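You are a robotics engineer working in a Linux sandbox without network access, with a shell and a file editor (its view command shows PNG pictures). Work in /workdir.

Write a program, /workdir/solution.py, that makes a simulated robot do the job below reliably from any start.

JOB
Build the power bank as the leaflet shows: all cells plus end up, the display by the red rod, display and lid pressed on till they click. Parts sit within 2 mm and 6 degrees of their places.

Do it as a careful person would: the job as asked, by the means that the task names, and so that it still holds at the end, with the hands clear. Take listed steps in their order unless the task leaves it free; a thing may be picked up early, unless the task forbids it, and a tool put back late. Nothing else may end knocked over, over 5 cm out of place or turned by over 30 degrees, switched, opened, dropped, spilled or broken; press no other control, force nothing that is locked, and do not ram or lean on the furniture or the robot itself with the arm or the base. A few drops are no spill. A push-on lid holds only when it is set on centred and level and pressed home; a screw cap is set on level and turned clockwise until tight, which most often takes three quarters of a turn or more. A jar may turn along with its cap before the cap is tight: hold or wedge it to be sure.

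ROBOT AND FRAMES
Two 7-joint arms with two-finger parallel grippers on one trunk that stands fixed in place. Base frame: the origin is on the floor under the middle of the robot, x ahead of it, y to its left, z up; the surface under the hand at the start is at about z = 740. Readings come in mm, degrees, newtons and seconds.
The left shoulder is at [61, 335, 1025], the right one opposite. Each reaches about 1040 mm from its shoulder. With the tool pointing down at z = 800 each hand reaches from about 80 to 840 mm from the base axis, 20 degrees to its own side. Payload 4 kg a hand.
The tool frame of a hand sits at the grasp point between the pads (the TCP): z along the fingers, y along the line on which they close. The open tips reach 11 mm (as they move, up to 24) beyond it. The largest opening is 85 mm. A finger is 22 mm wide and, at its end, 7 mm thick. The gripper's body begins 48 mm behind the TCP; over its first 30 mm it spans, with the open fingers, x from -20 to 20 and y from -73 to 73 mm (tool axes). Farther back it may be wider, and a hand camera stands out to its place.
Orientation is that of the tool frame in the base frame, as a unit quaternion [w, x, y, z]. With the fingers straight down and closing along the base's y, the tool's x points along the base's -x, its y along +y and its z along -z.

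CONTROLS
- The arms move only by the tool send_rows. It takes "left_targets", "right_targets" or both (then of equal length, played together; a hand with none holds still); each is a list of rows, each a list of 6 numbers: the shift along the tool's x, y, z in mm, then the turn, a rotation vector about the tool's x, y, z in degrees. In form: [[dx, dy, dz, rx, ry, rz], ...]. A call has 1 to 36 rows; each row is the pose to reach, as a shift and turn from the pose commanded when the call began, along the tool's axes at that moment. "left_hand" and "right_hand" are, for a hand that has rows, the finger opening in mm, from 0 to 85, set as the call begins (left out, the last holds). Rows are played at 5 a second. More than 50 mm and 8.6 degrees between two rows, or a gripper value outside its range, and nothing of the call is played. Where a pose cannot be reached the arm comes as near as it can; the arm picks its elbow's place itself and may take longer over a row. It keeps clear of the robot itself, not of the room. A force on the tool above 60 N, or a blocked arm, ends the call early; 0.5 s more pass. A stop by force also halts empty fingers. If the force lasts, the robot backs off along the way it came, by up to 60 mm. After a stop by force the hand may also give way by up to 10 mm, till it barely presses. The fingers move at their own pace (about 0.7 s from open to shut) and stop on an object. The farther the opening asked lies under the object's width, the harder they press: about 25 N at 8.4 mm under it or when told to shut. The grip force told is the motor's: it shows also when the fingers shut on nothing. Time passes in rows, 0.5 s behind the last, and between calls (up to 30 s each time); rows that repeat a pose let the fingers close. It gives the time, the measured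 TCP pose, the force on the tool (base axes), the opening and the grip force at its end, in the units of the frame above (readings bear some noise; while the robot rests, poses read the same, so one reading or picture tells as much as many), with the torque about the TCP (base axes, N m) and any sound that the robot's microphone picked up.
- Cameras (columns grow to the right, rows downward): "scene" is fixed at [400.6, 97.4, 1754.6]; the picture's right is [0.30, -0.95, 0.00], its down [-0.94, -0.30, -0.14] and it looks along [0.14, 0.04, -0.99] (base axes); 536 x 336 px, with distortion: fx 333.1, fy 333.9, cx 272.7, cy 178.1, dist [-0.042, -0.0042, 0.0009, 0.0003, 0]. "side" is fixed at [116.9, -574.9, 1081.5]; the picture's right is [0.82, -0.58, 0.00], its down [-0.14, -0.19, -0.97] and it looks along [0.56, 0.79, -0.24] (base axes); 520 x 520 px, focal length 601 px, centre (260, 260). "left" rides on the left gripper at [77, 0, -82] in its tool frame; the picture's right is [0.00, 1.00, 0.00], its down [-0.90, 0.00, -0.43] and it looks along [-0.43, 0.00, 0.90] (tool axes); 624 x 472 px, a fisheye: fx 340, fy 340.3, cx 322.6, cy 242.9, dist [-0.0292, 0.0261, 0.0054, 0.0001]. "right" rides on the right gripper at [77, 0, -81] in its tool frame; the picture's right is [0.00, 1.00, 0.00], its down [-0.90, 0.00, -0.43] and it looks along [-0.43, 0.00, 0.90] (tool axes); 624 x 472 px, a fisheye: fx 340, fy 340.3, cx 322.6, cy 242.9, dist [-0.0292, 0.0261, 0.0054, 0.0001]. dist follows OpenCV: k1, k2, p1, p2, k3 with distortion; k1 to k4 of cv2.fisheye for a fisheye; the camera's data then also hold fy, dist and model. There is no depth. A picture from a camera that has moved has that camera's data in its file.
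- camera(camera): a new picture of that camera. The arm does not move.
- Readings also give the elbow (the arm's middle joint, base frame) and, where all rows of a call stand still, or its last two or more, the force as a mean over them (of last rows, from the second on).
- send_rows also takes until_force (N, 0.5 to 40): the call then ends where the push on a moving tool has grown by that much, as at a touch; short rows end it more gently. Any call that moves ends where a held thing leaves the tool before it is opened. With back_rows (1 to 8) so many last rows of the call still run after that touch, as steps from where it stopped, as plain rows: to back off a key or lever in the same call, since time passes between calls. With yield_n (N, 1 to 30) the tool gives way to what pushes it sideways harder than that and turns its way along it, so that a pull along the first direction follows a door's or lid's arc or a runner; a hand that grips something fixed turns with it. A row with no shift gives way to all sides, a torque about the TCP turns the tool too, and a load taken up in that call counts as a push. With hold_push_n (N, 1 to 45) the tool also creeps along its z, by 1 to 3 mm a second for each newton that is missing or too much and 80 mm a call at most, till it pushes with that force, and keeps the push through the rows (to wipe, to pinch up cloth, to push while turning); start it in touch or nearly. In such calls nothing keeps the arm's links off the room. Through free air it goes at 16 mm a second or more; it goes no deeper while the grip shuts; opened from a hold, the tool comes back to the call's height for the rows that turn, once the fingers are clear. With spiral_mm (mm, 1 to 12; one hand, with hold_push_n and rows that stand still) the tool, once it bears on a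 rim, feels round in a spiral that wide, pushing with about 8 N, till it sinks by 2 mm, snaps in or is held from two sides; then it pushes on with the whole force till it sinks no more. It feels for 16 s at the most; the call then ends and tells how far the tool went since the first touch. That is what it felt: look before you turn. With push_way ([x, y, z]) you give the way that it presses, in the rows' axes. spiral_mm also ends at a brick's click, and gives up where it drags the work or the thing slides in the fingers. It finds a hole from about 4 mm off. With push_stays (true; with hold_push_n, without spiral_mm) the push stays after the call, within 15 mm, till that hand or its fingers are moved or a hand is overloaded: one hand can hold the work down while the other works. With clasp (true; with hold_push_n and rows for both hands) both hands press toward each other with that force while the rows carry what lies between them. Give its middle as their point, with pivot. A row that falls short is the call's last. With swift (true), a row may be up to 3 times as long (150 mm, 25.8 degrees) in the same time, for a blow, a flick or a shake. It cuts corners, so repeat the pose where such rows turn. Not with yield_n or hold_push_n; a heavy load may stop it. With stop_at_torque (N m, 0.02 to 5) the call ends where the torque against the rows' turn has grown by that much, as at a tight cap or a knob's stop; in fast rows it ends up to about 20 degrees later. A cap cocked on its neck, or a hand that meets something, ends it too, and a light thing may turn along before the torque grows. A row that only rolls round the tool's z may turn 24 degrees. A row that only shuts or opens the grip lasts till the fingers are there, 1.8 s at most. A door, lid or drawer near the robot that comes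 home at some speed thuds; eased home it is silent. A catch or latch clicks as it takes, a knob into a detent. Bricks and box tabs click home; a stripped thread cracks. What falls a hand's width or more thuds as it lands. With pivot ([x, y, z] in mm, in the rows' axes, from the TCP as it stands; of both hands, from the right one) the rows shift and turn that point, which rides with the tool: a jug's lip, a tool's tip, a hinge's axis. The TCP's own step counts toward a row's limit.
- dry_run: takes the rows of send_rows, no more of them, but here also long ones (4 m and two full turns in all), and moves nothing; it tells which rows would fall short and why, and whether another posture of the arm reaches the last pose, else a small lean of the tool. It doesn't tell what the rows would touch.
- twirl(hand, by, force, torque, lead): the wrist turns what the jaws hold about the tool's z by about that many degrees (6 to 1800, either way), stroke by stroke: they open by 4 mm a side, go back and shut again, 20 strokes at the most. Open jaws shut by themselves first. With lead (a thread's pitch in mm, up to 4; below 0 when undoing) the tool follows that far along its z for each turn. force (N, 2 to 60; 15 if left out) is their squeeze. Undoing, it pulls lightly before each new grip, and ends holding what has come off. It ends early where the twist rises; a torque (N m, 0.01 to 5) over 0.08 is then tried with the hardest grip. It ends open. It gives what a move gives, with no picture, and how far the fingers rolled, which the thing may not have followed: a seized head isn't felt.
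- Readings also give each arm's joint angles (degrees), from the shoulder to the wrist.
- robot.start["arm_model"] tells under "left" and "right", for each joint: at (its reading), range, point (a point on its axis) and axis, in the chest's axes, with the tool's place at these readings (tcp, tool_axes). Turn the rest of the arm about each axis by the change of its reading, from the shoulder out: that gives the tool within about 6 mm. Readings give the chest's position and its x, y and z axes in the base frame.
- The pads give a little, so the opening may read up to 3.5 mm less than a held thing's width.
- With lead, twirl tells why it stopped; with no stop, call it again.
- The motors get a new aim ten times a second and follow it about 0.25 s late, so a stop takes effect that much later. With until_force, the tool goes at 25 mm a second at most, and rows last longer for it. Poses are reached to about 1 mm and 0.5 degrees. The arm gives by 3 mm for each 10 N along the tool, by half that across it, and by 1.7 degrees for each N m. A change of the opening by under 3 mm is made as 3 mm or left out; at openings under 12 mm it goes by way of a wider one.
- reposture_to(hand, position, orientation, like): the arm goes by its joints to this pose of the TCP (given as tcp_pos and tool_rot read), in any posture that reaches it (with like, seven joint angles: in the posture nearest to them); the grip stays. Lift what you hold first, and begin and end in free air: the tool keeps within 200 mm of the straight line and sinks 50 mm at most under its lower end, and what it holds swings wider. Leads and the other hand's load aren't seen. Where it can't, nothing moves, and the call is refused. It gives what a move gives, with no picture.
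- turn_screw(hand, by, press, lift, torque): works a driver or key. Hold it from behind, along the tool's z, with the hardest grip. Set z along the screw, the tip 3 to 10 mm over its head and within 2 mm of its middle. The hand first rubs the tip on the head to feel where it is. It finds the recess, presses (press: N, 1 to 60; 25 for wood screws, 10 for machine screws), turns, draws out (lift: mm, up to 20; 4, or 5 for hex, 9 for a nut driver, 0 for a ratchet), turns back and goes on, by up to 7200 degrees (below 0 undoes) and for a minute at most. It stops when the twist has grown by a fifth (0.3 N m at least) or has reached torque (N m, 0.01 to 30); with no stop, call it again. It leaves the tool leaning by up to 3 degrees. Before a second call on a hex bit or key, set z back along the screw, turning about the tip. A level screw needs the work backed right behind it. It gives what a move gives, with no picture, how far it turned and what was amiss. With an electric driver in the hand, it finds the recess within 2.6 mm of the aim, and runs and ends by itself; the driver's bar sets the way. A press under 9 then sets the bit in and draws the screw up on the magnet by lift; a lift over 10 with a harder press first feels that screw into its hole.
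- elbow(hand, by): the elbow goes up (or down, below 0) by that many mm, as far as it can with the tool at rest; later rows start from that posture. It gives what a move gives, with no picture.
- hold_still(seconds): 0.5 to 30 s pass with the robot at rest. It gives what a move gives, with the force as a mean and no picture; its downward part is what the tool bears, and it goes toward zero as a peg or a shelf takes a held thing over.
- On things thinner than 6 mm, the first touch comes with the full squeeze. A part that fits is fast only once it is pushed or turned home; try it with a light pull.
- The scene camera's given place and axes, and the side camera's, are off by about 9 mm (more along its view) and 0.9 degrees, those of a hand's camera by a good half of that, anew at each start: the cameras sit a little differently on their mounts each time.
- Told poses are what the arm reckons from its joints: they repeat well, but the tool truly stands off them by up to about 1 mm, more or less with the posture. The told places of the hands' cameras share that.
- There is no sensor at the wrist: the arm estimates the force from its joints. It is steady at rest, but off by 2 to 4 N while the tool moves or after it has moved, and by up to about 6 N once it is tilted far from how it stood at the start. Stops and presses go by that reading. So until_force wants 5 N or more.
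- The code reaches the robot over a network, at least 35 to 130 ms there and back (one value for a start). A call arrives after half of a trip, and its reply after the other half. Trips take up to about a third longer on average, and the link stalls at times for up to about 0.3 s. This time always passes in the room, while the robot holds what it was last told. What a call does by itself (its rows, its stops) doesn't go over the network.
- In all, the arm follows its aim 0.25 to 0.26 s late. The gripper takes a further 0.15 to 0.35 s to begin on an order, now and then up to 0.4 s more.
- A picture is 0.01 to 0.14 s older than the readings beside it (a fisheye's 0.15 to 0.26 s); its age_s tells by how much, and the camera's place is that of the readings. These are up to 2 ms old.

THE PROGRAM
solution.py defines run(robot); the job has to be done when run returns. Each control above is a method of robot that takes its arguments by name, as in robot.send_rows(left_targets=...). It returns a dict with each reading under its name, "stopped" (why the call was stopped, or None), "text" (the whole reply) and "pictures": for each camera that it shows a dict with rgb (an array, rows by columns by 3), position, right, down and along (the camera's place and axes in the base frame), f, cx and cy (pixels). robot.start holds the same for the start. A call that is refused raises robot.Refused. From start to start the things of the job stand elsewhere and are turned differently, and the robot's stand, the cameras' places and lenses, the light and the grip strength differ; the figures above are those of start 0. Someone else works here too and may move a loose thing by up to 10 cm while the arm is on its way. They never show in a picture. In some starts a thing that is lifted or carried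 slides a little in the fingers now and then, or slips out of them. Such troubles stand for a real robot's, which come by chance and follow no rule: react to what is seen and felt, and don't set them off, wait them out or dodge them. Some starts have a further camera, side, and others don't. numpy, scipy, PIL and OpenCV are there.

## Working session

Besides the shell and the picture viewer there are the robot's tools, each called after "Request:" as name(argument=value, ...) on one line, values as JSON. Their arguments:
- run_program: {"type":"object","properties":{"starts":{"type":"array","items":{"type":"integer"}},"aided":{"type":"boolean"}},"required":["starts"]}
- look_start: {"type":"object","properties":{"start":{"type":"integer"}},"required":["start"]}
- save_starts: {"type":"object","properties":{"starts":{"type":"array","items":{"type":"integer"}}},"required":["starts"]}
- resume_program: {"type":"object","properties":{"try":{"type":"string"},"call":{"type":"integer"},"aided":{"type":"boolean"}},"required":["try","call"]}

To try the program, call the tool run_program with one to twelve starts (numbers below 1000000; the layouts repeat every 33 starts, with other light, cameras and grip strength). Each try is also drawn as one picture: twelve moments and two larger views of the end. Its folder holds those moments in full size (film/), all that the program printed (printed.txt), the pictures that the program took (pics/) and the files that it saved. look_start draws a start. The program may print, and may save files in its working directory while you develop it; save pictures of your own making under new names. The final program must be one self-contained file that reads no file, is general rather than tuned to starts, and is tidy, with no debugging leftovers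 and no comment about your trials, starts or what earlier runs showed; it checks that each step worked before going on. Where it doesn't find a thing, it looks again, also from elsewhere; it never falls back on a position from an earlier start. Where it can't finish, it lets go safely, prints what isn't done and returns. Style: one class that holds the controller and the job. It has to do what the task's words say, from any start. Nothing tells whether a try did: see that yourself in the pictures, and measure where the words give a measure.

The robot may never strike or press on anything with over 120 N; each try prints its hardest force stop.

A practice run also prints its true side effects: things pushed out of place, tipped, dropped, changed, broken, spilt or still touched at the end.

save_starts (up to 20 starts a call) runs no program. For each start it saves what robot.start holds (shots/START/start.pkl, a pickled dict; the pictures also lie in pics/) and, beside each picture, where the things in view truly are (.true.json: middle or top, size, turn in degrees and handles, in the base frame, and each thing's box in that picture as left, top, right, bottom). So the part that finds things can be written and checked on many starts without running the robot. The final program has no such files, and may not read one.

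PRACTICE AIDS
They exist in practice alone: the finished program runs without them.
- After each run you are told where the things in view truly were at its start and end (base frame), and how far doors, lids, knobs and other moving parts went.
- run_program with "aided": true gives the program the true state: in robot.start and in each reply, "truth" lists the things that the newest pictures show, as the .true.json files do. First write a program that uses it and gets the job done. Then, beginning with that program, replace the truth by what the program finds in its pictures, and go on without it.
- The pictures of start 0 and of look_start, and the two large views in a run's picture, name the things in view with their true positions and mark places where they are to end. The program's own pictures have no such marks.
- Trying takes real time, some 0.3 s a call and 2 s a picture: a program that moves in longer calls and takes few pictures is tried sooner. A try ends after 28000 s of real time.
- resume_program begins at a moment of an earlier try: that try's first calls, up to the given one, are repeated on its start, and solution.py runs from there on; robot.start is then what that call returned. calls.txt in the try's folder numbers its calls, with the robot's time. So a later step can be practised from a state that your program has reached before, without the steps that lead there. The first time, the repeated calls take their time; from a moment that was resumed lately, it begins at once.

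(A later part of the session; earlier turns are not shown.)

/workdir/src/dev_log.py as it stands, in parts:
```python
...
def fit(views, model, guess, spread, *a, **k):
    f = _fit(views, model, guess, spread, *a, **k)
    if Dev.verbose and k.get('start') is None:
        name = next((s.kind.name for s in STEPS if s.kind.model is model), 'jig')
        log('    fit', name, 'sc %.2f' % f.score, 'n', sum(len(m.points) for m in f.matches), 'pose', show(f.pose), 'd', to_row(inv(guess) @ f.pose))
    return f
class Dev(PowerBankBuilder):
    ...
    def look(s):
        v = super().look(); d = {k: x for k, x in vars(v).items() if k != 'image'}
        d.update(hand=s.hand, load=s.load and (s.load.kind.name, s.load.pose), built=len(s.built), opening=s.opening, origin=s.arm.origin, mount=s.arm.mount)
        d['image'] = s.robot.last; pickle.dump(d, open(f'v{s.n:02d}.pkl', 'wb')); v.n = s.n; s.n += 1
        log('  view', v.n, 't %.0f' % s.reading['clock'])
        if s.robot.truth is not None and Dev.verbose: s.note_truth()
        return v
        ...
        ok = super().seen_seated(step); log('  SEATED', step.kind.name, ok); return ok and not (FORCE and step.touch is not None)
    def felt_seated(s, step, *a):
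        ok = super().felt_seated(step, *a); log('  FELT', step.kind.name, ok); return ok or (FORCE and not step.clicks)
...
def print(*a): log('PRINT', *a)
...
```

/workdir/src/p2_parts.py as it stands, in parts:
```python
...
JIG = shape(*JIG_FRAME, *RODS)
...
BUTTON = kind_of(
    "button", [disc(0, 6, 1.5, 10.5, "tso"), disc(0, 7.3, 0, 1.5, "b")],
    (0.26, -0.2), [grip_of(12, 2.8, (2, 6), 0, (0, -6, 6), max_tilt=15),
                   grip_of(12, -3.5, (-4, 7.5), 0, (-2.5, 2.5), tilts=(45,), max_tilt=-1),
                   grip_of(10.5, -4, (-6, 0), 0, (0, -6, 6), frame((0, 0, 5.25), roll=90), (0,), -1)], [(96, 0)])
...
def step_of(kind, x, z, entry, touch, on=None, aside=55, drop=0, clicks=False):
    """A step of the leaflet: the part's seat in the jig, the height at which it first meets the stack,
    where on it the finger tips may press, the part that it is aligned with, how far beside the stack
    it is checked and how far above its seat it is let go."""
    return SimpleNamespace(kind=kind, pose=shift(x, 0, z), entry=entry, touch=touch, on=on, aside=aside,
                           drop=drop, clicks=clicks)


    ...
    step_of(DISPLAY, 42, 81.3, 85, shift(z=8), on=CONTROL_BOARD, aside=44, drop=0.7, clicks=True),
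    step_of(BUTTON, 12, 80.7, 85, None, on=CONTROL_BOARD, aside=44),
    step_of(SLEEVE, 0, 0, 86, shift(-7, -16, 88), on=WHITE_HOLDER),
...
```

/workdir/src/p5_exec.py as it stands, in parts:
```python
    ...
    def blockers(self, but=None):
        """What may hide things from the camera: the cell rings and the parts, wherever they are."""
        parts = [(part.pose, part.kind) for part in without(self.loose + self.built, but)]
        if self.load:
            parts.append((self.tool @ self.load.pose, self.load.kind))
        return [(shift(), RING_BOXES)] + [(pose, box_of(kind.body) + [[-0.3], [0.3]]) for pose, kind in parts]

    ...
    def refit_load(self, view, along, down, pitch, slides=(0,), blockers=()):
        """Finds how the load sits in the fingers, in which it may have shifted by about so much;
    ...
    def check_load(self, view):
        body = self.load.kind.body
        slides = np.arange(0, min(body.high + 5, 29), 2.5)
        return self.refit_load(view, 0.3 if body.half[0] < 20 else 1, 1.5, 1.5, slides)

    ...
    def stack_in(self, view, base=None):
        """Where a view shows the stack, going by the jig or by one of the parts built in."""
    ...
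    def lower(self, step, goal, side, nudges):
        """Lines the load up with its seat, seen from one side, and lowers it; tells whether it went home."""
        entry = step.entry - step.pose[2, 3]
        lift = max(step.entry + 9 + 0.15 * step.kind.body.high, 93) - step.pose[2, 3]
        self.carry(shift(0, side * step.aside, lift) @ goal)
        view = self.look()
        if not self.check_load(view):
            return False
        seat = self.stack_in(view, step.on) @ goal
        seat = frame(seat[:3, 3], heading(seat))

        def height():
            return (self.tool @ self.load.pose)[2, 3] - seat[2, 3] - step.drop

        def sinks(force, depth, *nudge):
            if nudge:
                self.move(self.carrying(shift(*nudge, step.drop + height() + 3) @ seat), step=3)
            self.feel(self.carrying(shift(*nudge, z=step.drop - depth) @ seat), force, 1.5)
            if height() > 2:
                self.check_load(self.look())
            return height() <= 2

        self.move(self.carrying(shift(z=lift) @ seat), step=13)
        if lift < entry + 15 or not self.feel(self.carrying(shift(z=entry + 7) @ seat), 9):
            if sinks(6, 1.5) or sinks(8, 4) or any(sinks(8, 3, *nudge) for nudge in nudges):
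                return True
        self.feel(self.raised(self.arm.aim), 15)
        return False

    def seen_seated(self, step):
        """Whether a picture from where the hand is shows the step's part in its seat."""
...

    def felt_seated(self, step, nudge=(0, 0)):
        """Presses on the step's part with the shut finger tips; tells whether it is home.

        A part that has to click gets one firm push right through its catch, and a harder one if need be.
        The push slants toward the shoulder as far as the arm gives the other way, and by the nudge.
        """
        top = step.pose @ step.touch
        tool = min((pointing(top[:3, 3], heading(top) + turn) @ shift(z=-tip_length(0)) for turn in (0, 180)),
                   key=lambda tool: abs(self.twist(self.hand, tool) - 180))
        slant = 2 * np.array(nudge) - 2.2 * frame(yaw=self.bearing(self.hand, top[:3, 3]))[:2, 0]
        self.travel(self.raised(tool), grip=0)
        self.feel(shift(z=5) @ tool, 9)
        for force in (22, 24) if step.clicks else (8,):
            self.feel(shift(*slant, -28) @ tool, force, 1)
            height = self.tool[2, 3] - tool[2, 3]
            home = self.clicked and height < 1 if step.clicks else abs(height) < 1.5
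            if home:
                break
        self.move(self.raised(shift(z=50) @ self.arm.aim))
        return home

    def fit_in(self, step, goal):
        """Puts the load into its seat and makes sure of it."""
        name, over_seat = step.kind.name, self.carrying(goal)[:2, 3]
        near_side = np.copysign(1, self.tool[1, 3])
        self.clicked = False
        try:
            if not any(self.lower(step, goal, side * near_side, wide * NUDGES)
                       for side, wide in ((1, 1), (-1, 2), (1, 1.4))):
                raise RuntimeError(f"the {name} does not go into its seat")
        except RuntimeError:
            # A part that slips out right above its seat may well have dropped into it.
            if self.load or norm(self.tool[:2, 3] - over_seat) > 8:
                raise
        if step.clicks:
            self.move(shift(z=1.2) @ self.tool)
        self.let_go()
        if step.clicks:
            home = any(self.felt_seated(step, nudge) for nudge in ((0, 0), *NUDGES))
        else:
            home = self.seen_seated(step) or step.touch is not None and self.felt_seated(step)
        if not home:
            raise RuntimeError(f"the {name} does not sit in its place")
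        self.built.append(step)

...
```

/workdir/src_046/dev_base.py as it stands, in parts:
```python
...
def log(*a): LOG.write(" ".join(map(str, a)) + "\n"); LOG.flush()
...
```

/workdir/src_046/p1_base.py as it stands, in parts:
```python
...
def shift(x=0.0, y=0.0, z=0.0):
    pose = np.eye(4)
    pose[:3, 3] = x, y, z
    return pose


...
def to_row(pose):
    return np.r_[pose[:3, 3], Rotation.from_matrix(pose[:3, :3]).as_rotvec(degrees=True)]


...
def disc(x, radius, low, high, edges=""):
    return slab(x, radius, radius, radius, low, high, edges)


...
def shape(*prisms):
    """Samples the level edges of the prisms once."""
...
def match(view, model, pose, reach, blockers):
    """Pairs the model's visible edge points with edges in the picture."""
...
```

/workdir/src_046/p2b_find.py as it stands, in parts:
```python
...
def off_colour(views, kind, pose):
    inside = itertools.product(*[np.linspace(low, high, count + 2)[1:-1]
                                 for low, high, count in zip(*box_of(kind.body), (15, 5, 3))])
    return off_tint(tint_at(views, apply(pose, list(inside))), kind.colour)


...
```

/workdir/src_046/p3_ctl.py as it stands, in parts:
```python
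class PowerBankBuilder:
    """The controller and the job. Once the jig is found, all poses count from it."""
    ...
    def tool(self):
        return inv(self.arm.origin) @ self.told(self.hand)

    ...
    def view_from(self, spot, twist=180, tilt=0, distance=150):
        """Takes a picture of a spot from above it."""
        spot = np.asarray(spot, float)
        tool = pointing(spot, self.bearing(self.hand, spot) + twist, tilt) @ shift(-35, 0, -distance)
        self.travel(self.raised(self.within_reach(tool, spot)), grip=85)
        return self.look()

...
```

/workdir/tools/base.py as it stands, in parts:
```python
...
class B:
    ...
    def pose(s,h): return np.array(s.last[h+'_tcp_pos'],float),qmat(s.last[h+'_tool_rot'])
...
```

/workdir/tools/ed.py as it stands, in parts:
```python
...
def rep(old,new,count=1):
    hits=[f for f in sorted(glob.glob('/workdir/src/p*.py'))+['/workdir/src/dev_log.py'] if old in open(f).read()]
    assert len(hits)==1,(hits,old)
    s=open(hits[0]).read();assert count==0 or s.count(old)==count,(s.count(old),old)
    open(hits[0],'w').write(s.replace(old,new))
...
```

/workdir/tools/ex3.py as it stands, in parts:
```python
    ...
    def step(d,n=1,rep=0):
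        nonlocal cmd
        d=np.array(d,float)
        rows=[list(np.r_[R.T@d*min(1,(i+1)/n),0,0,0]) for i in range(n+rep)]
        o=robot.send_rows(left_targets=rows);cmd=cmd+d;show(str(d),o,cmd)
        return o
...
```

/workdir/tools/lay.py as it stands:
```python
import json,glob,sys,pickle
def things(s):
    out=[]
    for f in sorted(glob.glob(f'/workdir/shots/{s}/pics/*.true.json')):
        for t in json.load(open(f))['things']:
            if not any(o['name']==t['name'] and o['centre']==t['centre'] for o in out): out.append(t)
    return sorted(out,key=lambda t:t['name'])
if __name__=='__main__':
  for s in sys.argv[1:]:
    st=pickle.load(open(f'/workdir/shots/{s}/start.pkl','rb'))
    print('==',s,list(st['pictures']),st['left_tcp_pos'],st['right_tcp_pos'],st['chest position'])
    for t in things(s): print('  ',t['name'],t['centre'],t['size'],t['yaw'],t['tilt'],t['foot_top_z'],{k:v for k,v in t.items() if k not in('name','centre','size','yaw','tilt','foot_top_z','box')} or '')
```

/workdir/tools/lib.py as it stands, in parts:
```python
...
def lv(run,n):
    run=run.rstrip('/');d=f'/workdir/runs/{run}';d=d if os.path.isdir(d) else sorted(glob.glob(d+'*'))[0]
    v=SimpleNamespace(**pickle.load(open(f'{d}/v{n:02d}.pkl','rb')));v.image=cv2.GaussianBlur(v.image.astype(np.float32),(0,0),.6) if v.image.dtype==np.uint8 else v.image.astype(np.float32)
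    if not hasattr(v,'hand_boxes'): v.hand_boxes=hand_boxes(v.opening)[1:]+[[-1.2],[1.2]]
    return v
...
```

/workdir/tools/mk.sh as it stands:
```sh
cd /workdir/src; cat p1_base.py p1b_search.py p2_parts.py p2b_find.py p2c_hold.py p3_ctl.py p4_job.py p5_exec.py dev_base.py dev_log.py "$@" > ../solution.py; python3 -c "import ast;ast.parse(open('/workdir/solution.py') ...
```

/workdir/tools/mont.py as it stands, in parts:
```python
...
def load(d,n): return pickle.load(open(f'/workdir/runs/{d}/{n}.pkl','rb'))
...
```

View /tmp/a.png

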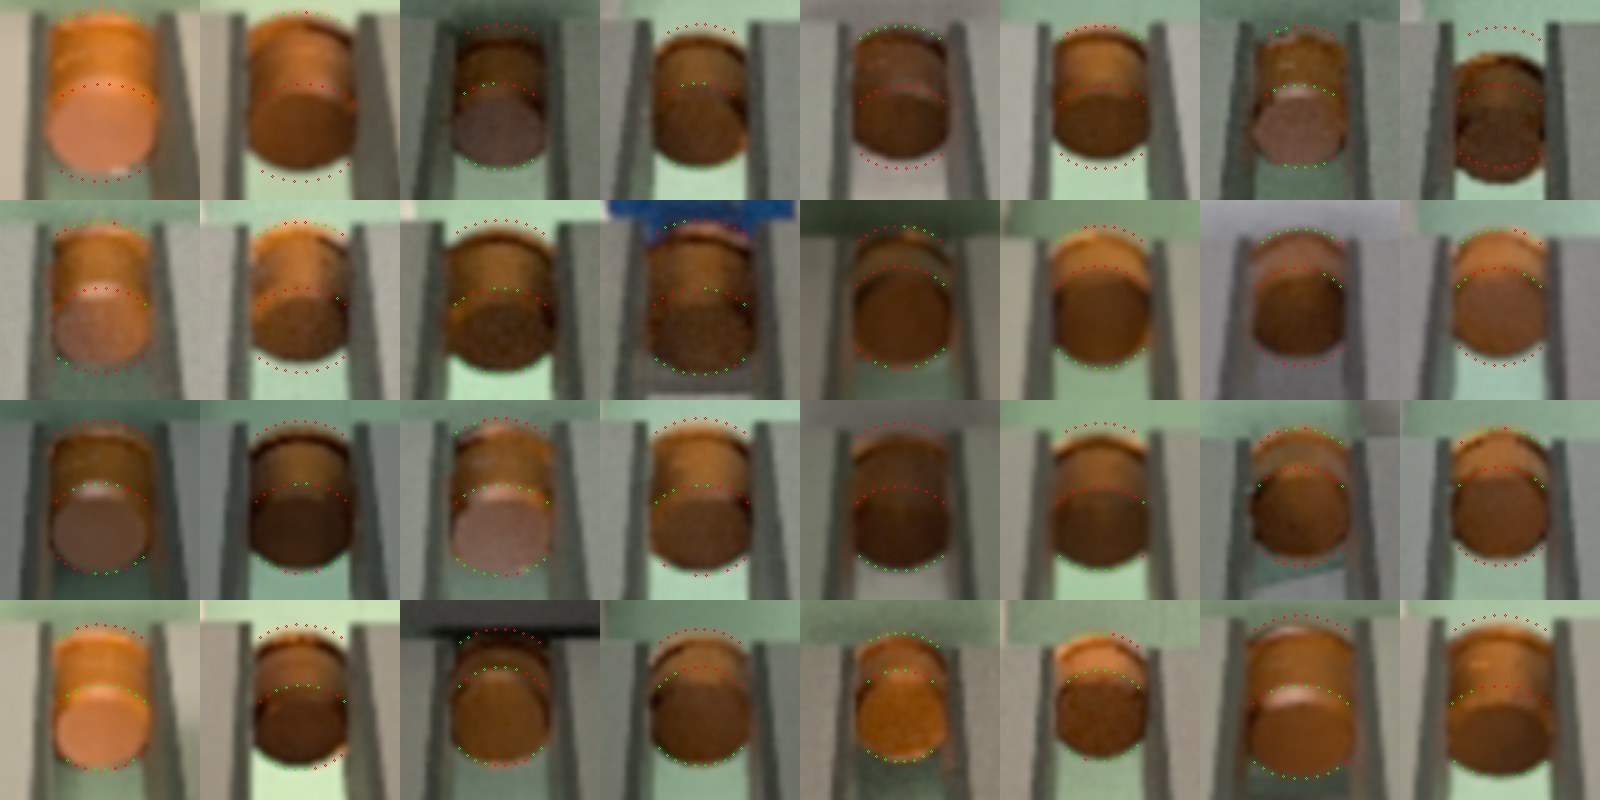

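```bash
cd /workdir/tools; export OMP_NUM_THREADS=1 OPENBLAS_NUM_THREADS=1; python3 - <<'E'
import json,glob
f=sorted(glob.glob('/workdir/shots/0/pics/*.true.json'))[0]
for t in json.load(open(f)):
    if isinstance(t,dict) and ('button' in t['name'] or 'display' in t['name']): print(t)
E
cat > tb.py <<'E'
from lib import *
import re
S={'hand':[],'carry':[],'bench':[],'seat':[]}
for d in sorted(glob.glob('/workdir/runs/046_start*'))+sorted(glob.glob('/workdir/runs/040_start*')):
    run=os.path.basename(d); L=open(d+'/log.txt').read().splitlines(); last=None; got=[]
    for i,l in enumerate(L):
        m=re.match(r'  view (\d+)',l)
        if m: last=int(m.group(1))
        if l.startswith('  HAND button'): got.append(last)
    if len(got)<2 or '465' in run: continue
    a,b=got[-2:]
    va,vb=lv(run,a),lv(run,b)
    P=va.tool@va.load[1]
    S['hand'].append((va,P)); S['carry'].append((vb,vb.tool@va.load[1]))
    S['bench'].append((lv(run,a-1),P)); S['bench'].append((lv(run,a-2),P))
    S['seat'].append((lv(run,b+1),shift(12,0,80.7)))
pickle.dump(S,open('/tmp/btn.pkl','wb'))
def ev(r,h,fr,fz):
    m=shape(disc(0,r,1.5,h,'tso'),disc(0,fr,fz,1.5,'b'))
    return [np.mean([fit([v],m,P,(.7,.7,.1,.1,.1,.1)).score for v,P in S[k]]) for k in S]
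print(list(S))
for p in [(6,10.5,7.3,0),(6,10,7.3,0),(6,9.5,7.3,0),(6,9,7.3,0),(5.8,10,7.3,0),(5.6,10,7.3,0),(5.6,10.5,7.3,0),(6,10,7,0),(6,9.5,7,0),(5.8,10,7,0),(5.8,9.5,7,0),(5.6,10,7,0),(5.6,10.5,7,0),(5.8,10,6.8,0),(5.8,10,7,0.7)]:
    print(p,np.array(ev(*p)))
E
python3 tb.py
```

```text
['hand', 'carry', 'bench', 'seat']
(6, 10.5, 7.3, 0) [0.44 0.43 0.56 0.67]
(6, 10, 7.3, 0) [0.52 0.49 0.61 0.66]
(6, 9.5, 7.3, 0) [0.62 0.58 0.64 0.62]
(6, 9, 7.3, 0) [0.61 0.65 0.64 0.55]
(5.8, 10, 7.3, 0) [0.53 0.53 0.59 0.52]
(5.6, 10, 7.3, 0) [0.48 0.48 0.55 0.44]
(5.6, 10.5, 7.3, 0) [0.43 0.42 0.53 0.45]
(6, 10, 7, 0) [0.62 0.56 0.64 0.59]
(6, 9.5, 7, 0) [0.64 0.67 0.64 0.53]
(5.8, 10, 7, 0) [0.62 0.61 0.62 0.5 ]
(5.8, 9.5, 7, 0) [0.64 0.67 0.61 0.47]
(5.6, 10, 7, 0) [0.54 0.57 0.56 0.46]
(5.6, 10.5, 7, 0) [0.49 0.48 0.56 0.46]
(5.8, 10, 6.8, 0) [0.65 0.68 0.61 0.47]
(5.8, 10, 7, 0.7) [0.65 0.68 0.61 0.47]
```

```bash
cd /workdir/tools; export OMP_NUM_THREADS=1 OPENBLAS_NUM_THREADS=1; python3 - <<'E'
import json,glob
for f in sorted(glob.glob('/workdir/shots/[0-3]/pics/*scene*.true.json')):
  J=json.load(open(f)); J=J if isinstance(J,list) else J.get('things',J)
  for t in J:
    if 'button' in str(t) : print(str(t)[:400])
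E
cat > tb.py <<'E'
from lib import *
from scipy.optimize import minimize
S=pickle.load(open('/tmp/btn.pkl','rb'))
def ev(r,h,fr,fz,e='b'):
    m=shape(disc(0,r,1.5,h,'tso'),disc(0,fr,fz,1.5,e))
    return np.array([np.mean([fit([v],m,P,(.7,.7,.1 if k!='seat' else 1.5,.1,.1,.1)).score for v,P in S[k][:24]]) for k in S])
best=np.array([5.9,9.6,7,0.]); bs=ev(*best).mean()
for it in range(3):
  for k,d in enumerate((.1,.3,.15,.4)):
    for sg in (1,-1):
      p=best.copy(); p[k]+=sg*d; e=ev(*p)
      if e.mean()>bs: best,bs=p,e.mean(); print(p,e)
E
python3 tb.py
```

```text
{'name': 'orange button', 'centre': [645.0, 91.0, 751.0], 'size': [15.0, 15.0, 11.0], 'yaw': 166.0, 'tilt': 0, 'foot_top_z': [746.0, 757.0]}
{'name': 'orange button', 'centre': [703.0, 90.0, 751.0], 'size': [15.0, 15.0, 11.0], 'yaw': 136.0, 'tilt': 0, 'foot_top_z': [746.0, 757.0]}
{'name': 'orange button', 'centre': [609.0, -230.0, 745.0], 'size': [15.0, 15.0, 11.0], 'yaw': -127.0, 'tilt': 0, 'foot_top_z': [740.0, 751.0]}
{'name': 'orange button', 'centre': [750.0, -192.0, 751.0], 'size': [15.0, 15.0, 11.0], 'yaw': 34.0, 'tilt': 0, 'foot_top_z': [746.0, 757.0]}
```

```bash
cd /workdir; cat tools/ed.py; cat > /tmp/e1.py <<'E'
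import sys; sys.path.insert(0,'/workdir/tools'); from ed import *
rep('''"button", [disc(0, 6, 1.5, 10.5, "tso"), disc(0, 7.3, 0, 1.5, "b")],''',
    '''"button", [disc(0, 6, 1.5, 10.5), disc(0, 5.9, 1.5, 9.6, "tso"), disc(0, 7, 0, 1.5, "b")],''')
rep('''        view = self.look()
        if not self.check_load(view):
            return False
''','''        view, held = self.look(), self.load.pose
        if not self.check_load(view):
            return False
        if step.kind is BUTTON and norm((self.load.pose - held)[:3, 3]) > 1.5:
            # On so small a part, a slide down cannot be told from a shift to the side.
            raise RuntimeError("the button has shifted in the fingers")
''')
E
python3 /tmp/e1.py; cd tools; export OMP_NUM_THREADS=1 OPENBLAS_NUM_THREADS=1; cat > tb.py <<'E'
from lib import *
import re
for d in sorted(glob.glob('/workdir/runs/046_start*'))+sorted(glob.glob('/workdir/runs/04[01]_start*'))+sorted(glob.glob('/workdir/runs/03[69]_start*')):
    run=os.path.basename(d); L=open(d+'/log.txt').read().splitlines(); last=None; got=[]
    for i,l in enumerate(L):
        m=re.match(r'  view (\d+)',l)
        if m: last=int(m.group(1))
        if l.startswith('  HAND button'): got.append(last)
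    if len(got)<2: continue
    a,b=got[-2:]
    try: va,vb,vc=lv(run,a),lv(run,b),lv(run,b+1)
    except Exception: continue
    me=SimpleNamespace(load=SimpleNamespace(kind=BUTTON,pose=va.load[1],hold=SimpleNamespace(width=12,roll=0)))
    me.refit_load=lambda *a,**k: PowerBankBuilder.refit_load(me,*a,**k)
    p0=me.load.pose; ok1=me.refit_load(va,.7,.5,.5); p1=me.load.pose; s1=fit([va],BUTTON.model,va.tool@p1,(.01,)*6).score
    ok2=PowerBankBuilder.check_load(me,vb); p2=me.load.pose; s2=fit([vb],BUTTON.model,vb.tool@p2,(.01,)*6).score
    jig=fit([vc],JIG,shift(),(1,1,.5,.1,.1,.4),(4,3,2,2)).pose; seat=jig@shift(12,0,80.7)
    fits={r:fit([vc],BUTTON.model,shift(z=r)@seat,(.6,.6,1,.4,.3,1)) for r in (0,3,6,9)}
    f=fits[max(fits,key=lambda r:fits[r].score-r/40)]
    print(run,ok1,to_row(inv(p0)@p1)[:3],'%.2f'%s1,ok2,to_row(inv(p1)@p2)[:3],'%.2f'%s2,'seat %.2f'%f.score,to_row(inv(seat)@f.pose)[:3])
E
python3 tb.py
```

```text
import glob
def rep(old,new,count=1):
    hits=[f for f in sorted(glob.glob('/workdir/src/p*.py'))+['/workdir/src/dev_log.py'] if old in open(f).read()]
    assert len(hits)==1,(hits,old)
    s=open(hits[0]).read();assert count==0 or s.count(old)==count,(s.count(old),old)
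    open(hits[0],'w').write(s.replace(old,new))
def block(first,last,new):
    """replace from first up to (not including) last; last=None: to the end of file"""
    hits=[f for f in sorted(glob.glob('/workdir/src/p*.py')) if first in open(f).read()]
    assert len(hits)==1,(hits,first)
    s=open(hits[0]).read();a=s.index(first);b=s.index(last,a+1) if last else len(s)
    open(hits[0],'w').write(s[:a]+new+s[b:])
046_start462 True [-0.44 -0.05 -0.15] 0.84 True [ 0.15 -0.04 -0.16] 0.68 seat 0.57 [-0.08 -0.01 -0.03]
046_start463 True [ 0.87 -0.    0.35] 0.47 True [ 0.02 -0.08  0.11] 0.77 seat 0.60 [-0.75  0.59  5.07]
046_start464 True [-0.24  0.06 -0.06] 0.74 True [ 0.02 -0.02  0.05] 0.65 seat 0.40 [-0.26  0.07 -0.29]
046_start465 True [0.92 0.01 0.31] 0.64 True [ 0.01  0.01 -7.29] 0.35 seat 0.28 [ 0.13 -0.14  0.13]
046_start466 True [ 0.12 -0.02  0.04] 0.73 True [-0.01 -0.01 -0.07] 0.70 seat 0.71 [-0.29  0.03  2.81]
046_start467 True [-0.65  0.01 -0.33] 0.78 True [-0.03  0.   -0.29] 0.52 seat 0.48 [-0.08  0.41 -0.02]
046_start468 True [0.21 0.03 0.04] 0.49 True [ 0.13 -0.03  0.36] 0.80 seat 0.39 [0.08 0.36 0.04]
046_start469 True [-0.15 -0.05 -0.01] 0.80 True [-0.02 -0.04  0.14] 0.83 seat 0.47 [-0.48 -0.1  -0.26]
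046_start470 True [ 0.16 -0.    0.06] 0.65 True [-0.01 -0.03  0.24] 0.70 seat 0.61 [ 0.3  -0.41  0.58]
046_start471 True [0.09 0.05 0.04] 0.66 True [ 0.02 -0.04  0.11] 0.79 seat 0.55 [0.22 0.65 0.3 ]
046_start472 True [ 0.05 -0.05  0.01] 0.58 True [-0.   -0.01 -0.02] 0.58 seat 0.54 [0.72 0.03 0.97]
046_start473 True [-0.36  0.   -0.06] 0.70 True [0.01 0.   0.09] 0.77 seat 0.75 [-1.46  0.69  5.01]
040_start400 True [-0.17 -0.   -0.07] 0.81 True [ 0.03 -0.03  0.16] 0.78 seat 0.59 [0.12 0.34 0.23]
040_start418 True [0.29 0.01 0.06] 0.51 True [ 0.04 -0.02  0.7 ] 0.56 seat 0.59 [-0.42  0.69  5.75]
040_start420 True [0.32 0.01 0.08] 0.54 True [ 0.05 -0.04 -0.36] 0.83 seat 0.48 [-0.04  0.05  0.03]
040_start422 True [ 0.54 -0.06  0.2 ] 0.75 True [-0.02 -0.02  0.27] 0.80 seat 0.47 [0.29 0.52 0.38]
040_start423 True [ 0.44 -0.01  0.2 ] 0.50 True [-0.   -0.07 -0.01] 0.68 seat 0.56 [0.05 0.32 0.18]
040_start424 True [0.16 0.01 0.04] 0.75 True [ 0.4  -0.15 -0.61] 0.90 seat 0.50 [-0.15 -0.18 -0.05]
040_start425 True [-0.13 -0.02  0.  ] 0.80 True [ 0.02 -0.01  0.4 ] 0.65 seat 0.52 [-0.16  0.43 -0.11]
040_start426 True [0.49 0.03 0.18] 0.57 True [ 0.03 -0.02  0.3 ] 0.65 seat 0.69 [-1.12  0.52  4.65]
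040_start427 True [0.69 0.03 0.25] 0.67 True [0.03 0.02 0.18] 0.52 seat 0.65 [0.18 0.08 3.28]
040_start428 True [ 0.59 -0.03  0.22] 0.79 True [ 0.02 -0.01  0.03] 0.60 seat 0.57 [-0.35  0.66  2.74]
041_start432 True [ 0.06 -0.04  0.02] 0.58 True [ 0.   -0.01 -0.02] 0.53 seat 0.63 [-0.14 -0.76  2.98]
041_start444 True [-0.17  0.02 -0.06] 0.69 True [0.02 0.01 0.01] 0.68 seat 0.41 [-0.03  0.34 -0.02]
041_start450 True [ 0.56 -0.    0.29] 0.60 True [0.   0.02 0.17] 0.81 seat 0.54 [-0.16  0.45 -0.16]
041_start453 True [-0.38 -0.05 -0.11] 0.72 True [0.03 0.   0.02] 0.72 seat 0.70 [-0.53  0.92  2.37]
036_start335 True [0.32 0.   0.16] 0.71 True [-0.04  0.    0.08] 0.68 seat 0.63 [0.42 0.45 0.64]
036_start341 True [0.27 0.01 0.03] 0.61 True [ 0.14 -0.04  0.56] 0.75 seat 0.49 [-0.03  0.51 -0.08]
036_start344 True [-0.07 -0.02 -0.01] 0.70 True [0.02 0.01 0.14] 0.88 seat 0.41 [0.14 0.13 0.18]
036_start346 True [ 0.26 -0.06  0.12] 0.52 True [-0.03 -0.02 -0.84] 0.51 seat 0.61 [0.04 0.57 0.17]
036_start347 True [0.81 0.   0.34] 0.45 True [0.02 0.01 0.34] 0.55 seat 0.64 [-0.04 -0.31  3.09]
036_start348 True [ 0.91 -0.02  0.31] 0.71 True [0.01 0.02 0.23] 0.67 seat 0.67 [-0.29  0.46  2.72]
036_start349 True [ 0.19 -0.    0.08] 0.53 True [-0.02 -0.03 -0.04] 0.76 seat 0.66 [-0.1   0.13  2.98]
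036_start350 True [ 0.49 -0.02  0.22] 0.46 True [ 0.14 -0.12 -1.29] 0.56 seat 0.60 [-0.14  0.54 -0.05]
036_start351 True [0.06 0.01 0.08] 0.59 True [-0.02 -0.01  0.02] 0.73 seat 0.58 [-0.06  0.5  -0.05]
036_start353 True [-0.16  0.01 -0.  ] 0.64 True [ 0.11 -0.05  0.01] 0.73 seat 0.41 [-0.63  0.03 -0.48]
036_start355 True [0.42 0.01 0.17] 0.54 True [ 0.   -0.01  0.1 ] 0.52 seat 0.57 [-0.57  0.32  2.35]
039_start363 True [ 0.28 -0.03  0.12] 0.52 True [-0.02 -0.02  0.05] 0.68 seat 0.65 [0.1  0.76 3.15]
039_start364 True [ 0.53 -0.02  0.23] 0.57 True [-0.    0.05  0.1 ] 0.73 seat 0.71 [0.58 0.48 0.93]
039_start365 True [0.36 0.01 0.2 ] 0.68 True [ 0.01 -0.03  0.13] 0.81 seat 0.63 [-0.44  0.77  2.47]
039_start366 True [ 0.77 -0.01  0.35] 0.39 True [ 0.   -0.04  0.27] 0.47 seat 0.69 [-0.49  0.47  2.44]
039_start369 True [-0.42  0.05 -0.1 ] 0.65 True [-0.05 -0.03 -0.19] 0.73 seat 0.60 [0.43 0.05 0.32]
039_start370 True [ 0.04  0.03 -0.01] 0.68 True [ 0.07 -0.04 -0.29] 0.88 seat 0.48 [-0.09  0.15 -0.02]
039_start371 True [-0.   -0.02 -0.  ] 0.71 True [ 0.01 -0.02  0.07] 0.59 seat 0.39 [-0.41  0.31 -0.49]
039_start372 True [ 0.16 -0.02  0.06] 0.69 True [ 0.    0.01 -0.05] 0.47 seat 0.59 [-0.27  0.28  2.75]
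039_start373 True [0.05 0.01 0.06] 0.58 True [-0.01 -0.02  0.11] 0.66 seat 0.63 [-0.03 -0.01  0.07]
039_start375 True [ 0.14 -0.02  0.07] 0.65 True [ 0.15 -0.03 -0.16] 0.71 seat 0.69 [-0.24  0.67  2.72]
039_start376 True [ 0.27 -0.07  0.11] 0.42 True [ 0.22 -0.14 -0.39] 0.43 seat 0.48 [0.21 0.09 0.29]
```

```bash
cd /workdir/tools; export OMP_NUM_THREADS=1 OPENBLAS_NUM_THREADS=1; grep -h -B1 "LOWER button" ../runs/046*/log.txt | grep load | sed 's/.*F /F /' | cut -c1-110; cat > tb2.py <<'E'
from lib import *
S=pickle.load(open('/tmp/btn.pkl','rb'))
S['seat']=[(v,fit([v],JIG,shift(),(1,1,.5,.1,.1,.4),(4,3,2,2)).pose@P) for v,P in S['seat']]
def ev(r,h,fr,fz,dz):
    m=shape(disc(0,r,1.5,h,'tso'),disc(0,fr,fz,1.5,'b'))
    return np.array([np.mean([fit([v],m,P@shift(z=dz*(k=='seat')),(.7,.7,.1,.1,.1,.1)).score for v,P in S[k][:24]]) for k in S])
best=np.array([6,9.5,7.3,.45,0]); e=ev(*best); bs=e.mean(); print(best,e)
for it in range(4):
  for k,d in enumerate((.08,.25,.12,.3,.7)):
    for sg in (1,-1):
      p=best.copy(); p[k]+=sg*d; e=ev(*p)
      if e.mean()>bs: best,bs=p,e.mean(); print(p,e)
E
python3 tb2.py
```

```text
F [0.4, -0.9, 3.0] o 11.6  load [11.83  0.18 79.63 -0.26  0.28 -0.08]
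F [-1.4, 1.3, 4.3] o 11.5  load [13.06  1.2  80.79  0.02 -0.19 -0.08]
F [-0.4, 0.4, 1.7] o 12.1  load [11.62 -0.29 79.8  -0.41  0.06 -0.16]
F [0.2, -1.6, -1.1] o 12.0  load [11.83  1.25 81.98 -0.03  0.07  0.15]
F [0.1, -1.5, 2.6] o 12.0  load [12.26 -0.04 80.53  0.1  -0.09 -0.01]
F [1.1, -0.1, 7.0] o 12.0  load [12.54  0.24 79.93 -0.35  0.04  0.  ]
F [1.1, 2.1, 2.6] o 12.0  load [12.27  0.59 80.38 -0.31  0.1   0.12]
F [-0.5, 0.0, 0.9] o 12.0  load [11.5   0.94 79.39  0.07  0.18  0.26]
F [-0.3, 0.9, 3.5] o 12.1  load [11.88 -0.86 80.92  0.08  0.16 -0.32]
F [-0.2, -2.2, 4.1] o 12.0  load [11.84  0.7  80.78 -0.14 -0.04 -0.17]
F [1.2, 1.0, 3.4] o 12.0  load [11.91  0.65 81.33 -0.    0.16 -0.  ]
F [0.2, -2.1, -1.9] o 12.0  load [11.76  1.02 79.4  -0.24 -0.19  0.21]
[6.   9.5  7.3  0.45 0.  ] [0.64 0.64 0.63 0.56]
[5.92 9.5  7.3  0.45 0.  ] [0.66 0.67 0.64 0.54]
[5.92 9.5  7.3  0.45 0.7 ] [0.66 0.67 0.64 0.57]
[5.92 9.5  7.3  0.45 1.4 ] [0.66 0.67 0.64 0.6 ]
[5.92 9.5  7.3  0.45 2.1 ] [0.66 0.67 0.64 0.63]
[5.92 9.5  7.3  0.45 2.8 ] [0.66 0.67 0.64 0.64]
```

```bash
cd /workdir; cat > /tmp/e1.py <<'E'
import sys; sys.path.insert(0,'/workdir/tools'); from ed import *
rep('''[disc(0, 6, 1.5, 10.5), disc(0, 5.9, 1.5, 9.6, "tso"), disc(0, 7, 0, 1.5, "b")],''',
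    '''[disc(0, 6, 1.5, 10.5), disc(0, 5.95, 1.5, 9.5, "tso"), disc(0, 7.3, 0.45, 1.5, "b")],''')
rep('step_of(BUTTON, 12, 80.7, 85,','step_of(BUTTON, 12, 82.2, 85,')
E
python3 /tmp/e1.py; cd tools; export OMP_NUM_THREADS=1 OPENBLAS_NUM_THREADS=1; sed -i 's/80.7/82.2/' tb.py; python3 tb.py | awk '{print}' | cut -c1-130 | sed 's/True//g'
```

```text
046_start462  [-0.38 -0.04 -0.13] 0.82  [ 0.03 -0.05 -0.03] 0.69 seat 0.63 [-0.41  0.09 -0.43]
046_start463  [0.9  0.   0.35] 0.51  [ 0.01 -0.06  0.1 ] 0.76 seat 0.69 [-0.29  0.64  2.67]
046_start464  [-0.2   0.05 -0.06] 0.73  [ 0.03 -0.02  0.05] 0.66 seat 0.49 [-0.64 -0.07 -0.81]
046_start465  [0.98 0.01 0.33] 0.64  [ 0.01  0.01 -7.23] 0.35 seat 0.41 [0.1  0.26 6.16]
046_start466  [ 0.17 -0.02  0.06] 0.70  [-0.   -0.01 -0.09] 0.69 seat 0.77 [0.18 0.   0.49]
046_start467  [-0.63  0.02 -0.33] 0.80  [-0.02 -0.01 -0.2 ] 0.51 seat 0.58 [-0.27  0.19 -0.29]
046_start468  [0.15 0.03 0.04] 0.45  [ 0.06 -0.04  0.52] 0.66 seat 0.44 [ 0.02  0.54 -0.03]
046_start469  [-0.02 -0.06 -0.02] 0.76  [ 0.03 -0.   -0.08] 0.82 seat 0.60 [-0.66  0.11 -0.39]
046_start470  [0.23 0.01 0.08] 0.63  [-0.   -0.03  0.17] 0.67 seat 0.74 [-0.05 -0.38  0.13]
046_start471  [0.13 0.04 0.05] 0.68  [ 0.01 -0.03  0.08] 0.77 seat 0.76 [-0.99  0.95  1.84]
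046_start472  [ 0.08 -0.04  0.01] 0.52  [ 0.   -0.   -0.04] 0.52 seat 0.69 [-0.43  0.36  2.4 ]
046_start473  [-0.32 -0.03 -0.06] 0.70  [ 0.25 -0.02 -0.6 ] 0.75 seat 0.75 [-0.56  0.67 -0.24]
040_start400  [-0.12 -0.01 -0.05] 0.77  [ 0.02 -0.    0.12] 0.75 seat 0.76 [-1.04  0.45  1.81]
040_start418  [0.35 0.02 0.07] 0.55  [ 0.08 -0.08  0.61] 0.57 seat 0.65 [-0.07  0.8   3.  ]
040_start420  [0.31 0.04 0.08] 0.65  [ 0.01 -0.04 -0.33] 0.72 seat 0.59 [-0.24  0.36 -0.1 ]
040_start422  [ 0.62 -0.03  0.22] 0.78  [-0.03 -0.02  0.19] 0.79 seat 0.67 [-0.83  0.86  1.96]
040_start423  [ 0.46 -0.01  0.2 ] 0.48  [ 0.01 -0.06  0.01] 0.69 seat 0.66 [-0.28  0.07 -0.11]
040_start424  [0.26 0.03 0.05] 0.79  [ 0.44 -0.17 -0.74] 0.86 seat 0.53 [-0.36 -0.08 -0.21]
040_start425  [ 0.01 -0.05 -0.02] 0.76  [ 0.01 -0.01  0.17] 0.66 seat 0.62 [-0.37  0.61 -0.27]
040_start426  [0.55 0.03 0.2 ] 0.57  [ 0.03 -0.    0.24] 0.68 seat 0.73 [-0.69  0.53  2.28]
040_start427  [0.71 0.02 0.25] 0.67  [0.01 0.   0.15] 0.50 seat 0.75 [-0.18  0.26  2.84]
040_start428  [ 0.64 -0.02  0.23] 0.76  [ 0.02 -0.01  0.01] 0.58 seat 0.63 [0.07 0.73 0.38]
041_start432  [ 0.08 -0.03  0.02] 0.55  [ 0.   -0.02 -0.02] 0.50 seat 0.69 [ 0.27 -0.78  0.6 ]
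041_start444  [-0.07  0.01 -0.03] 0.72  [ 0.02  0.03 -0.11] 0.63 seat 0.60 [-1.18  0.65  1.43]
041_start450  [0.63 0.01 0.31] 0.58  [-0.    0.01  0.12] 0.80 seat 0.62 [-0.51  0.65 -0.62]
041_start453  [-0.3  -0.02 -0.1 ] 0.73  [ 0.02 -0.01 -0.03] 0.72 seat 0.73 [-0.09  0.93 -0.1 ]
036_start335  [ 0.44 -0.03  0.21] 0.72  [-0.05  0.02 -0.05] 0.68 seat 0.73 [0.04 0.57 0.15]
036_start341  [ 0.4  -0.    0.05] 0.64  [ 0.01 -0.06  0.33] 0.73 seat 0.70 [-0.75  0.91  2.47]
036_start344  [ 0.04 -0.01  0.  ] 0.67  [ 0.02  0.01 -0.04] 0.82 seat 0.55 [-0.3  -0.43 -0.12]
036_start346  [ 0.29 -0.05  0.13] 0.50  [-0.03  0.   -0.76] 0.52 seat 0.70 [-0.31  0.66 -0.32]
036_start347  [0.84 0.01 0.35] 0.47  [0.03 0.01 0.33] 0.55 seat 0.68 [ 0.39 -0.31  0.66]
036_start348  [ 0.94 -0.01  0.32] 0.67  [0.02 0.02 0.21] 0.63 seat 0.72 [0.13 0.45 0.34]
036_start349  [0.21 0.   0.08] 0.51  [-0.02 -0.02 -0.03] 0.79 seat 0.65 [0.35 0.21 0.59]
036_start350  [ 0.52 -0.02  0.23] 0.45  [ 0.16 -0.04 -0.74] 0.57 seat 0.67 [-0.52  0.62 -0.66]
036_start351  [0.09 0.   0.08] 0.59  [-0.01 -0.01  0.02] 0.74 seat 0.65 [-0.4   0.66 -0.56]
036_start353  [-0.05  0.03 -0.02] 0.63  [-0.04 -0.07 -0.19] 0.68 seat 0.44 [-0.87  0.28 -0.66]
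036_start355  [0.44 0.   0.17] 0.54  [ 0.   -0.03  0.12] 0.51 seat 0.63 [-0.16  0.32 -0.04]
039_start363  [ 0.3  -0.03  0.13] 0.55  [-0.   -0.03  0.06] 0.67 seat 0.70 [0.56 0.83 0.8 ]
039_start364  [ 0.55 -0.03  0.24] 0.58  [0.01 0.05 0.1 ] 0.72 seat 0.80 [0.2  0.52 0.39]
039_start365  [0.39 0.01 0.2 ] 0.67  [ 0.02 -0.03  0.13] 0.81 seat 0.74 [-0.81  0.9   1.85]
039_start366  [ 0.77 -0.01  0.35] 0.40  [-0.   -0.03  0.31] 0.53 seat 0.72 [-0.08  0.42  0.03]
039_start369  [-0.46  0.04 -0.1 ] 0.62  [ 0.03 -0.07  0.01] 0.73 seat 0.70 [0.22 0.2  0.19]
039_start370  [ 0.19 -0.01  0.02] 0.53  [ 0.19  0.   -1.24] 0.79 seat 0.61 [-0.47  0.27 -0.21]
039_start371  [ 0.06 -0.01  0.02] 0.72  [ 0.01 -0.01  0.05] 0.61 seat 0.39 [-0.61  0.06 -0.88]
039_start372  [ 0.24 -0.02  0.09] 0.64  [-0.    0.01 -0.15] 0.45 seat 0.69 [-0.63  0.54  2.28]
039_start373  [ 0.12 -0.02  0.08] 0.57  [ 0.   -0.02  0.08] 0.66 seat 0.72 [-0.36  0.23 -0.33]
039_start375  [ 0.18 -0.03  0.07] 0.64  [ 0.03 -0.01  0.1 ] 0.70 seat 0.73 [0.2  0.72 0.38]
039_start376  [ 0.28 -0.08  0.12] 0.43  [ 0.01 -0.02 -0.03] 0.42 seat 0.57 [-0.14  0.27 -0.12]
```

```bash
cd /workdir/tools; export OMP_NUM_THREADS=1 OPENBLAS_NUM_THREADS=1; cat > tb3.py <<'E'
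from lib import *
import re
A=[];B=[]
for d in sorted(glob.glob('/workdir/runs/046_start*'))+sorted(glob.glob('/workdir/runs/04[01]_start*'))+sorted(glob.glob('/workdir/runs/03[69]_start*')):
    run=os.path.basename(d); L=open(d+'/log.txt').read().splitlines(); last=None
    for i,l in enumerate(L):
        m=re.match(r'  view (\d+)',l)
        if m: last=int(m.group(1))
        for key,out in (('  SEATED control',B),('  SEATED button',A)):
          if l.startswith(key):
            try: vc=lv(run,last)
            except Exception: continue
            jig=fit([vc],JIG,shift(),(1,1,.5,.1,.1,.4),(4,3,2,2)).pose; seat=jig@shift(12,0,82.2)
            f=fit([vc],BUTTON.model,seat,(.6,.6,1,.4,.3,1)); o=to_row(inv(seat)@f.pose)
            out.append((f.score,norm(o[:2]),o[2],off_colour([vc],BUTTON,f.pose)))
for X in (A,B):
    X=np.array(X); print(len(X)); print(np.sort(X,0)[[0,1,2,3,len(X)//2,-3,-2,-1]])
E
python3 tb3.py
```

```text
48
[[ 0.25  0.12 -0.88  0.  ]
 [ 0.39  0.18 -0.81  0.  ]
 [ 0.44  0.29 -0.66  0.  ]
 [ 0.44  0.3  -0.66  0.  ]
 [ 0.63  0.57 -0.04  0.01]
 [ 0.75  0.91  0.74  0.04]
 [ 0.77  0.94  0.8   0.05]
 [ 0.8   1.    0.86  0.06]]
49
[[ 0.13  0.01 -0.61  0.16]
 [ 0.16  0.05 -0.42  0.17]
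 [ 0.16  0.1  -0.23  0.18]
 [ 0.17  0.1  -0.2   0.18]
 [ 0.3   0.24  0.03  0.28]
 [ 0.4   0.67  0.67  0.4 ]
 [ 0.44  0.79  0.78  0.41]
 [ 0.47  0.82  0.8   0.41]]
```

```bash
cd /workdir; cat > /tmp/e1.py <<'E'
import sys; sys.path.insert(0,'/workdir/tools'); from ed import *
rep('''    def felt_seated(self, step, nudge=(0, 0)):''','''    def button_seated(self, step, twist):
        """Whether a picture from above, at that twist, shows the button's outline and colour on its switch."""
        view = self.view_from(step.pose[:3, 3], twist, distance=80)
        seat = self.stack_in(view) @ step.pose
        found = fit([view], BUTTON.model, seat, (0.6, 0.6, 1, 0.4, 0.3, 1), blockers=self.blockers(step))
        return (found.score > 0.35 and norm((found.pose - seat)[:2, 3]) < 2
                and off_colour([view], BUTTON, found.pose) < BUTTON.mottle)

    def felt_seated(self, step, nudge=(0, 0)):''')
rep('''        else:
            home = self.seen_seated(step) or step.touch is not None and self.felt_seated(step)
''','''        elif step.kind is BUTTON:
            home = any(self.button_seated(step, twist) for twist in (180, 110, 250))
        else:
            home = self.seen_seated(step) or self.felt_seated(step)
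''')
rep('''    def felt_seated(s, step, *a):''','''    def button_seated(s, step, *a):
        ok = super().button_seated(step, *a); log('  SEATED', step.kind.name, ok); return ok
    def felt_seated(s, step, *a):''')
E
python3 /tmp/e1.py; cat tools/stock.py; cat tools/b.sh; cat /tmp/pr.py /tmp/slips.py; cd runs; python3 /tmp/pr.py 046
```

```text
from pl import *
import pl
def survey_views(run):
    d=glob.glob(f'/workdir/runs/{run}*')[0];L=open(d+'/log.txt').read().split('STOCK')[0]
    n=[int(l.split()[1]) for l in L.splitlines() if l.startswith('  view')]
    return [lv(run,i) for i in n[-13:-9]+n[-4:]]
def truth_parts(s,origin):
    B=world(s%33);J=B.arms['left'].origin
    for p in B.loose: p.pose=inv(origin)@J@p.pose;p.spot=inv(origin)@J@p.spot
    return B.loose
if __name__=='__main__':
  for run in sys.argv[1:]:
    s=int(run.split('start')[1]);V=survey_views(run);T=truth_parts(s,V[0].origin)
    B=world(s%33);B.loose=[];t=time.time();B.take_stock(V,*ON_MAT[1:]);out=[]
    for p in T:
        q=min([q for q in B.loose if q.kind is p.kind],key=lambda q:norm(q.spot[:2,3]-p.spot[:2,3]),default=None)
        e=q and norm(q.spot[:2,3]-p.spot[:2,3]);a=q and wrap(heading(q.spot)-heading(p.spot))
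        bad=not q or e>2.5 or (not p.kind.round and (abs(a)>3 if p.kind.directed else min(abs(a),180-abs(a))>3)) or q.rest.upright!=p.rest.upright
        if bad or q.score<.44 or q.merit<.9:
            out.append(f"{'BAD ' if bad else ''}{p.kind.name}"+(f" e{e:.0f} a{a:.0f} got sc{q.score:.2f} m{q.merit:.2f} up{q.rest.upright}" if q else ''))
    print(run,f'{time.time()-t:.0f}s',' | '.join(out),flush=True)
# notable lines of a batch: b.sh 036
for d in /workdir/runs/$1_start*; do echo "== $(basename $d) plans $(grep -c ^PLAN $d/log.txt) detours $(grep -c detour $d/log.txt)"; grep -E "^(PRINT|  HIGH|TESTSLIP|PLAN.*SHOVE|Traceback|[A-Za-z]*Error)|LOWER.*False|SEATED.*False|FELT.*False|UNSEEN|REVIEW.*False|SHORT|thud|HEARD" $d/log.txt | sed 's/np.float64//;s/STOP stopped in row.*measured one//' | cut -c1-${2:-150} | uniq -c | head -${3:-14}; done
import re,glob,sys
def nums(s): return [float(x) for x in re.findall(r'-?\d+\.?\d*',s)]
for d in sorted(g for p in sys.argv[1:] for g in glob.glob(p+'_start*')):
    L=open(d+'/log.txt').read().splitlines();out=[];cur=None
    for i,l in enumerate(L):
        if l.startswith('PLAN'): cur=l.split()[2]
        if cur in('lid','display') and l.startswith('  mv'):
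            if re.search(r'\] (22|24) ',l): out.append(f"{cur[0]}{nums(l.split('[')[1])[2]:.1f}{'*' if 'snap' in l else ''}")
            elif re.search(r'\] [68] ',l) and 'load [' in l and nums(l.split('load [')[1])[2]>70: p=nums(l.split('load [')[1]);out.append(f"({p[0]:.1f},{p[1]:.1f},{p[2]:.1f}{'S' if 'STOP' in l else ''}{'*' if 'snap' in l else ''})")
    if out: print(d[9:],*out)
import re,glob,sys
def nums(s): return [float(x) for x in re.findall(r'-?\d+\.?\d*',s)]
for d in sorted(g for p in sys.argv[1:] for g in glob.glob(p+'_start*')):
    L=open(d+'/log.txt').read().splitlines();last=None;out=[]
    for i,l in enumerate(L):
        if l.startswith('PLAN'): plan=l
        if 'REVIEW' in l and 'True' in l: src=nums(l.split('[')[1])[:2]
        if l.startswith('  mv'): last=l
        if 'slipped' in l:
            p=nums(last.split('[')[1])[:3];k=l.split('the ')[1].split(' slipped')[0]
            out.append(f"{k}({src[0]:.0f},{src[1]:.0f})->({p[0]:.0f},{p[1]:.0f},z{p[2]:.0f})")
    if out: print(d[:3],d[9:],'FAIL' if any('Not fitted' in l for l in L) else 'ok  ',' '.join(out))
462 (41.9,0.6,82.5) d112.9* (0.2,0.6,83.5) l114.8*
463 (42.4,0.2,82.0) d113.6* (0.5,-0.4,83.4) l115.6*
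464 (41.2,1.1,83.5) d116.8 d116.8 d113.4* (-0.1,0.4,82.9) l115.2*
465 (42.2,0.9,82.6) d113.0*
466 (41.6,0.6,82.9) d114.0* (0.2,0.2,83.0) l115.0*
467 (42.5,0.0,82.4) d113.6* (-0.0,0.0,82.9) l115.4*
468 (42.6,0.6,82.5) d113.4* (-0.5,1.7,86.3S) l115.4*
469 (41.6,0.1,82.4) d113.2* (-0.0,0.5,83.1) l115.4*
470 (41.4,0.6,83.1S) d113.4* (-0.3,0.0,82.8) l115.4*
471 (42.0,1.1,82.9) d113.4* (0.1,0.8,83.2) l115.5*
472 (42.4,0.8,82.6) d113.3* (0.6,0.7,83.0) l115.3*
473 (41.5,0.7,82.8) d113.2* (-0.3,-0.3,83.2) l115.4*
```

```bash
cd /workdir/tools; export OMP_NUM_THREADS=1 OPENBLAS_NUM_THREADS=1; (python3 stock.py 040_start428 046_start462 046_start464 046_start466 046_start468 &  python3 stock.py 046_start463 046_start465 046_start467 046_start469 040_start427; wait); cd ..; bash tools/mk.sh
```

```text
046_start463 112s 
040_start428 132s 
046_start465 115s 
046_start462 126s 
046_start467 116s 
046_start464 107s 
046_start469 109s display e0 a1 got sc0.58 m0.90 upTrue
046_start466 107s 
Still running in the background as job /tmp/bash_jobs.1000/925c6a48c4f6 (pid 13143).
```

```bash
cat /tmp/bash_jobs.1000/925c6a48c4f6/stdout | tail -4; cd /workdir; awk 'length>120' src/p*.py; python3 -m pyflakes src/p1_base.py 2>&1 | head -3; grep -c "" solution.py
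```

```text
046_start466 107s 
040_start427 126s 
046_start468 119s display e1 a0 got sc0.56 m0.85 upTrue
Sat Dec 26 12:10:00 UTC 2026
python3.13: No module named pyflakes
1671
```

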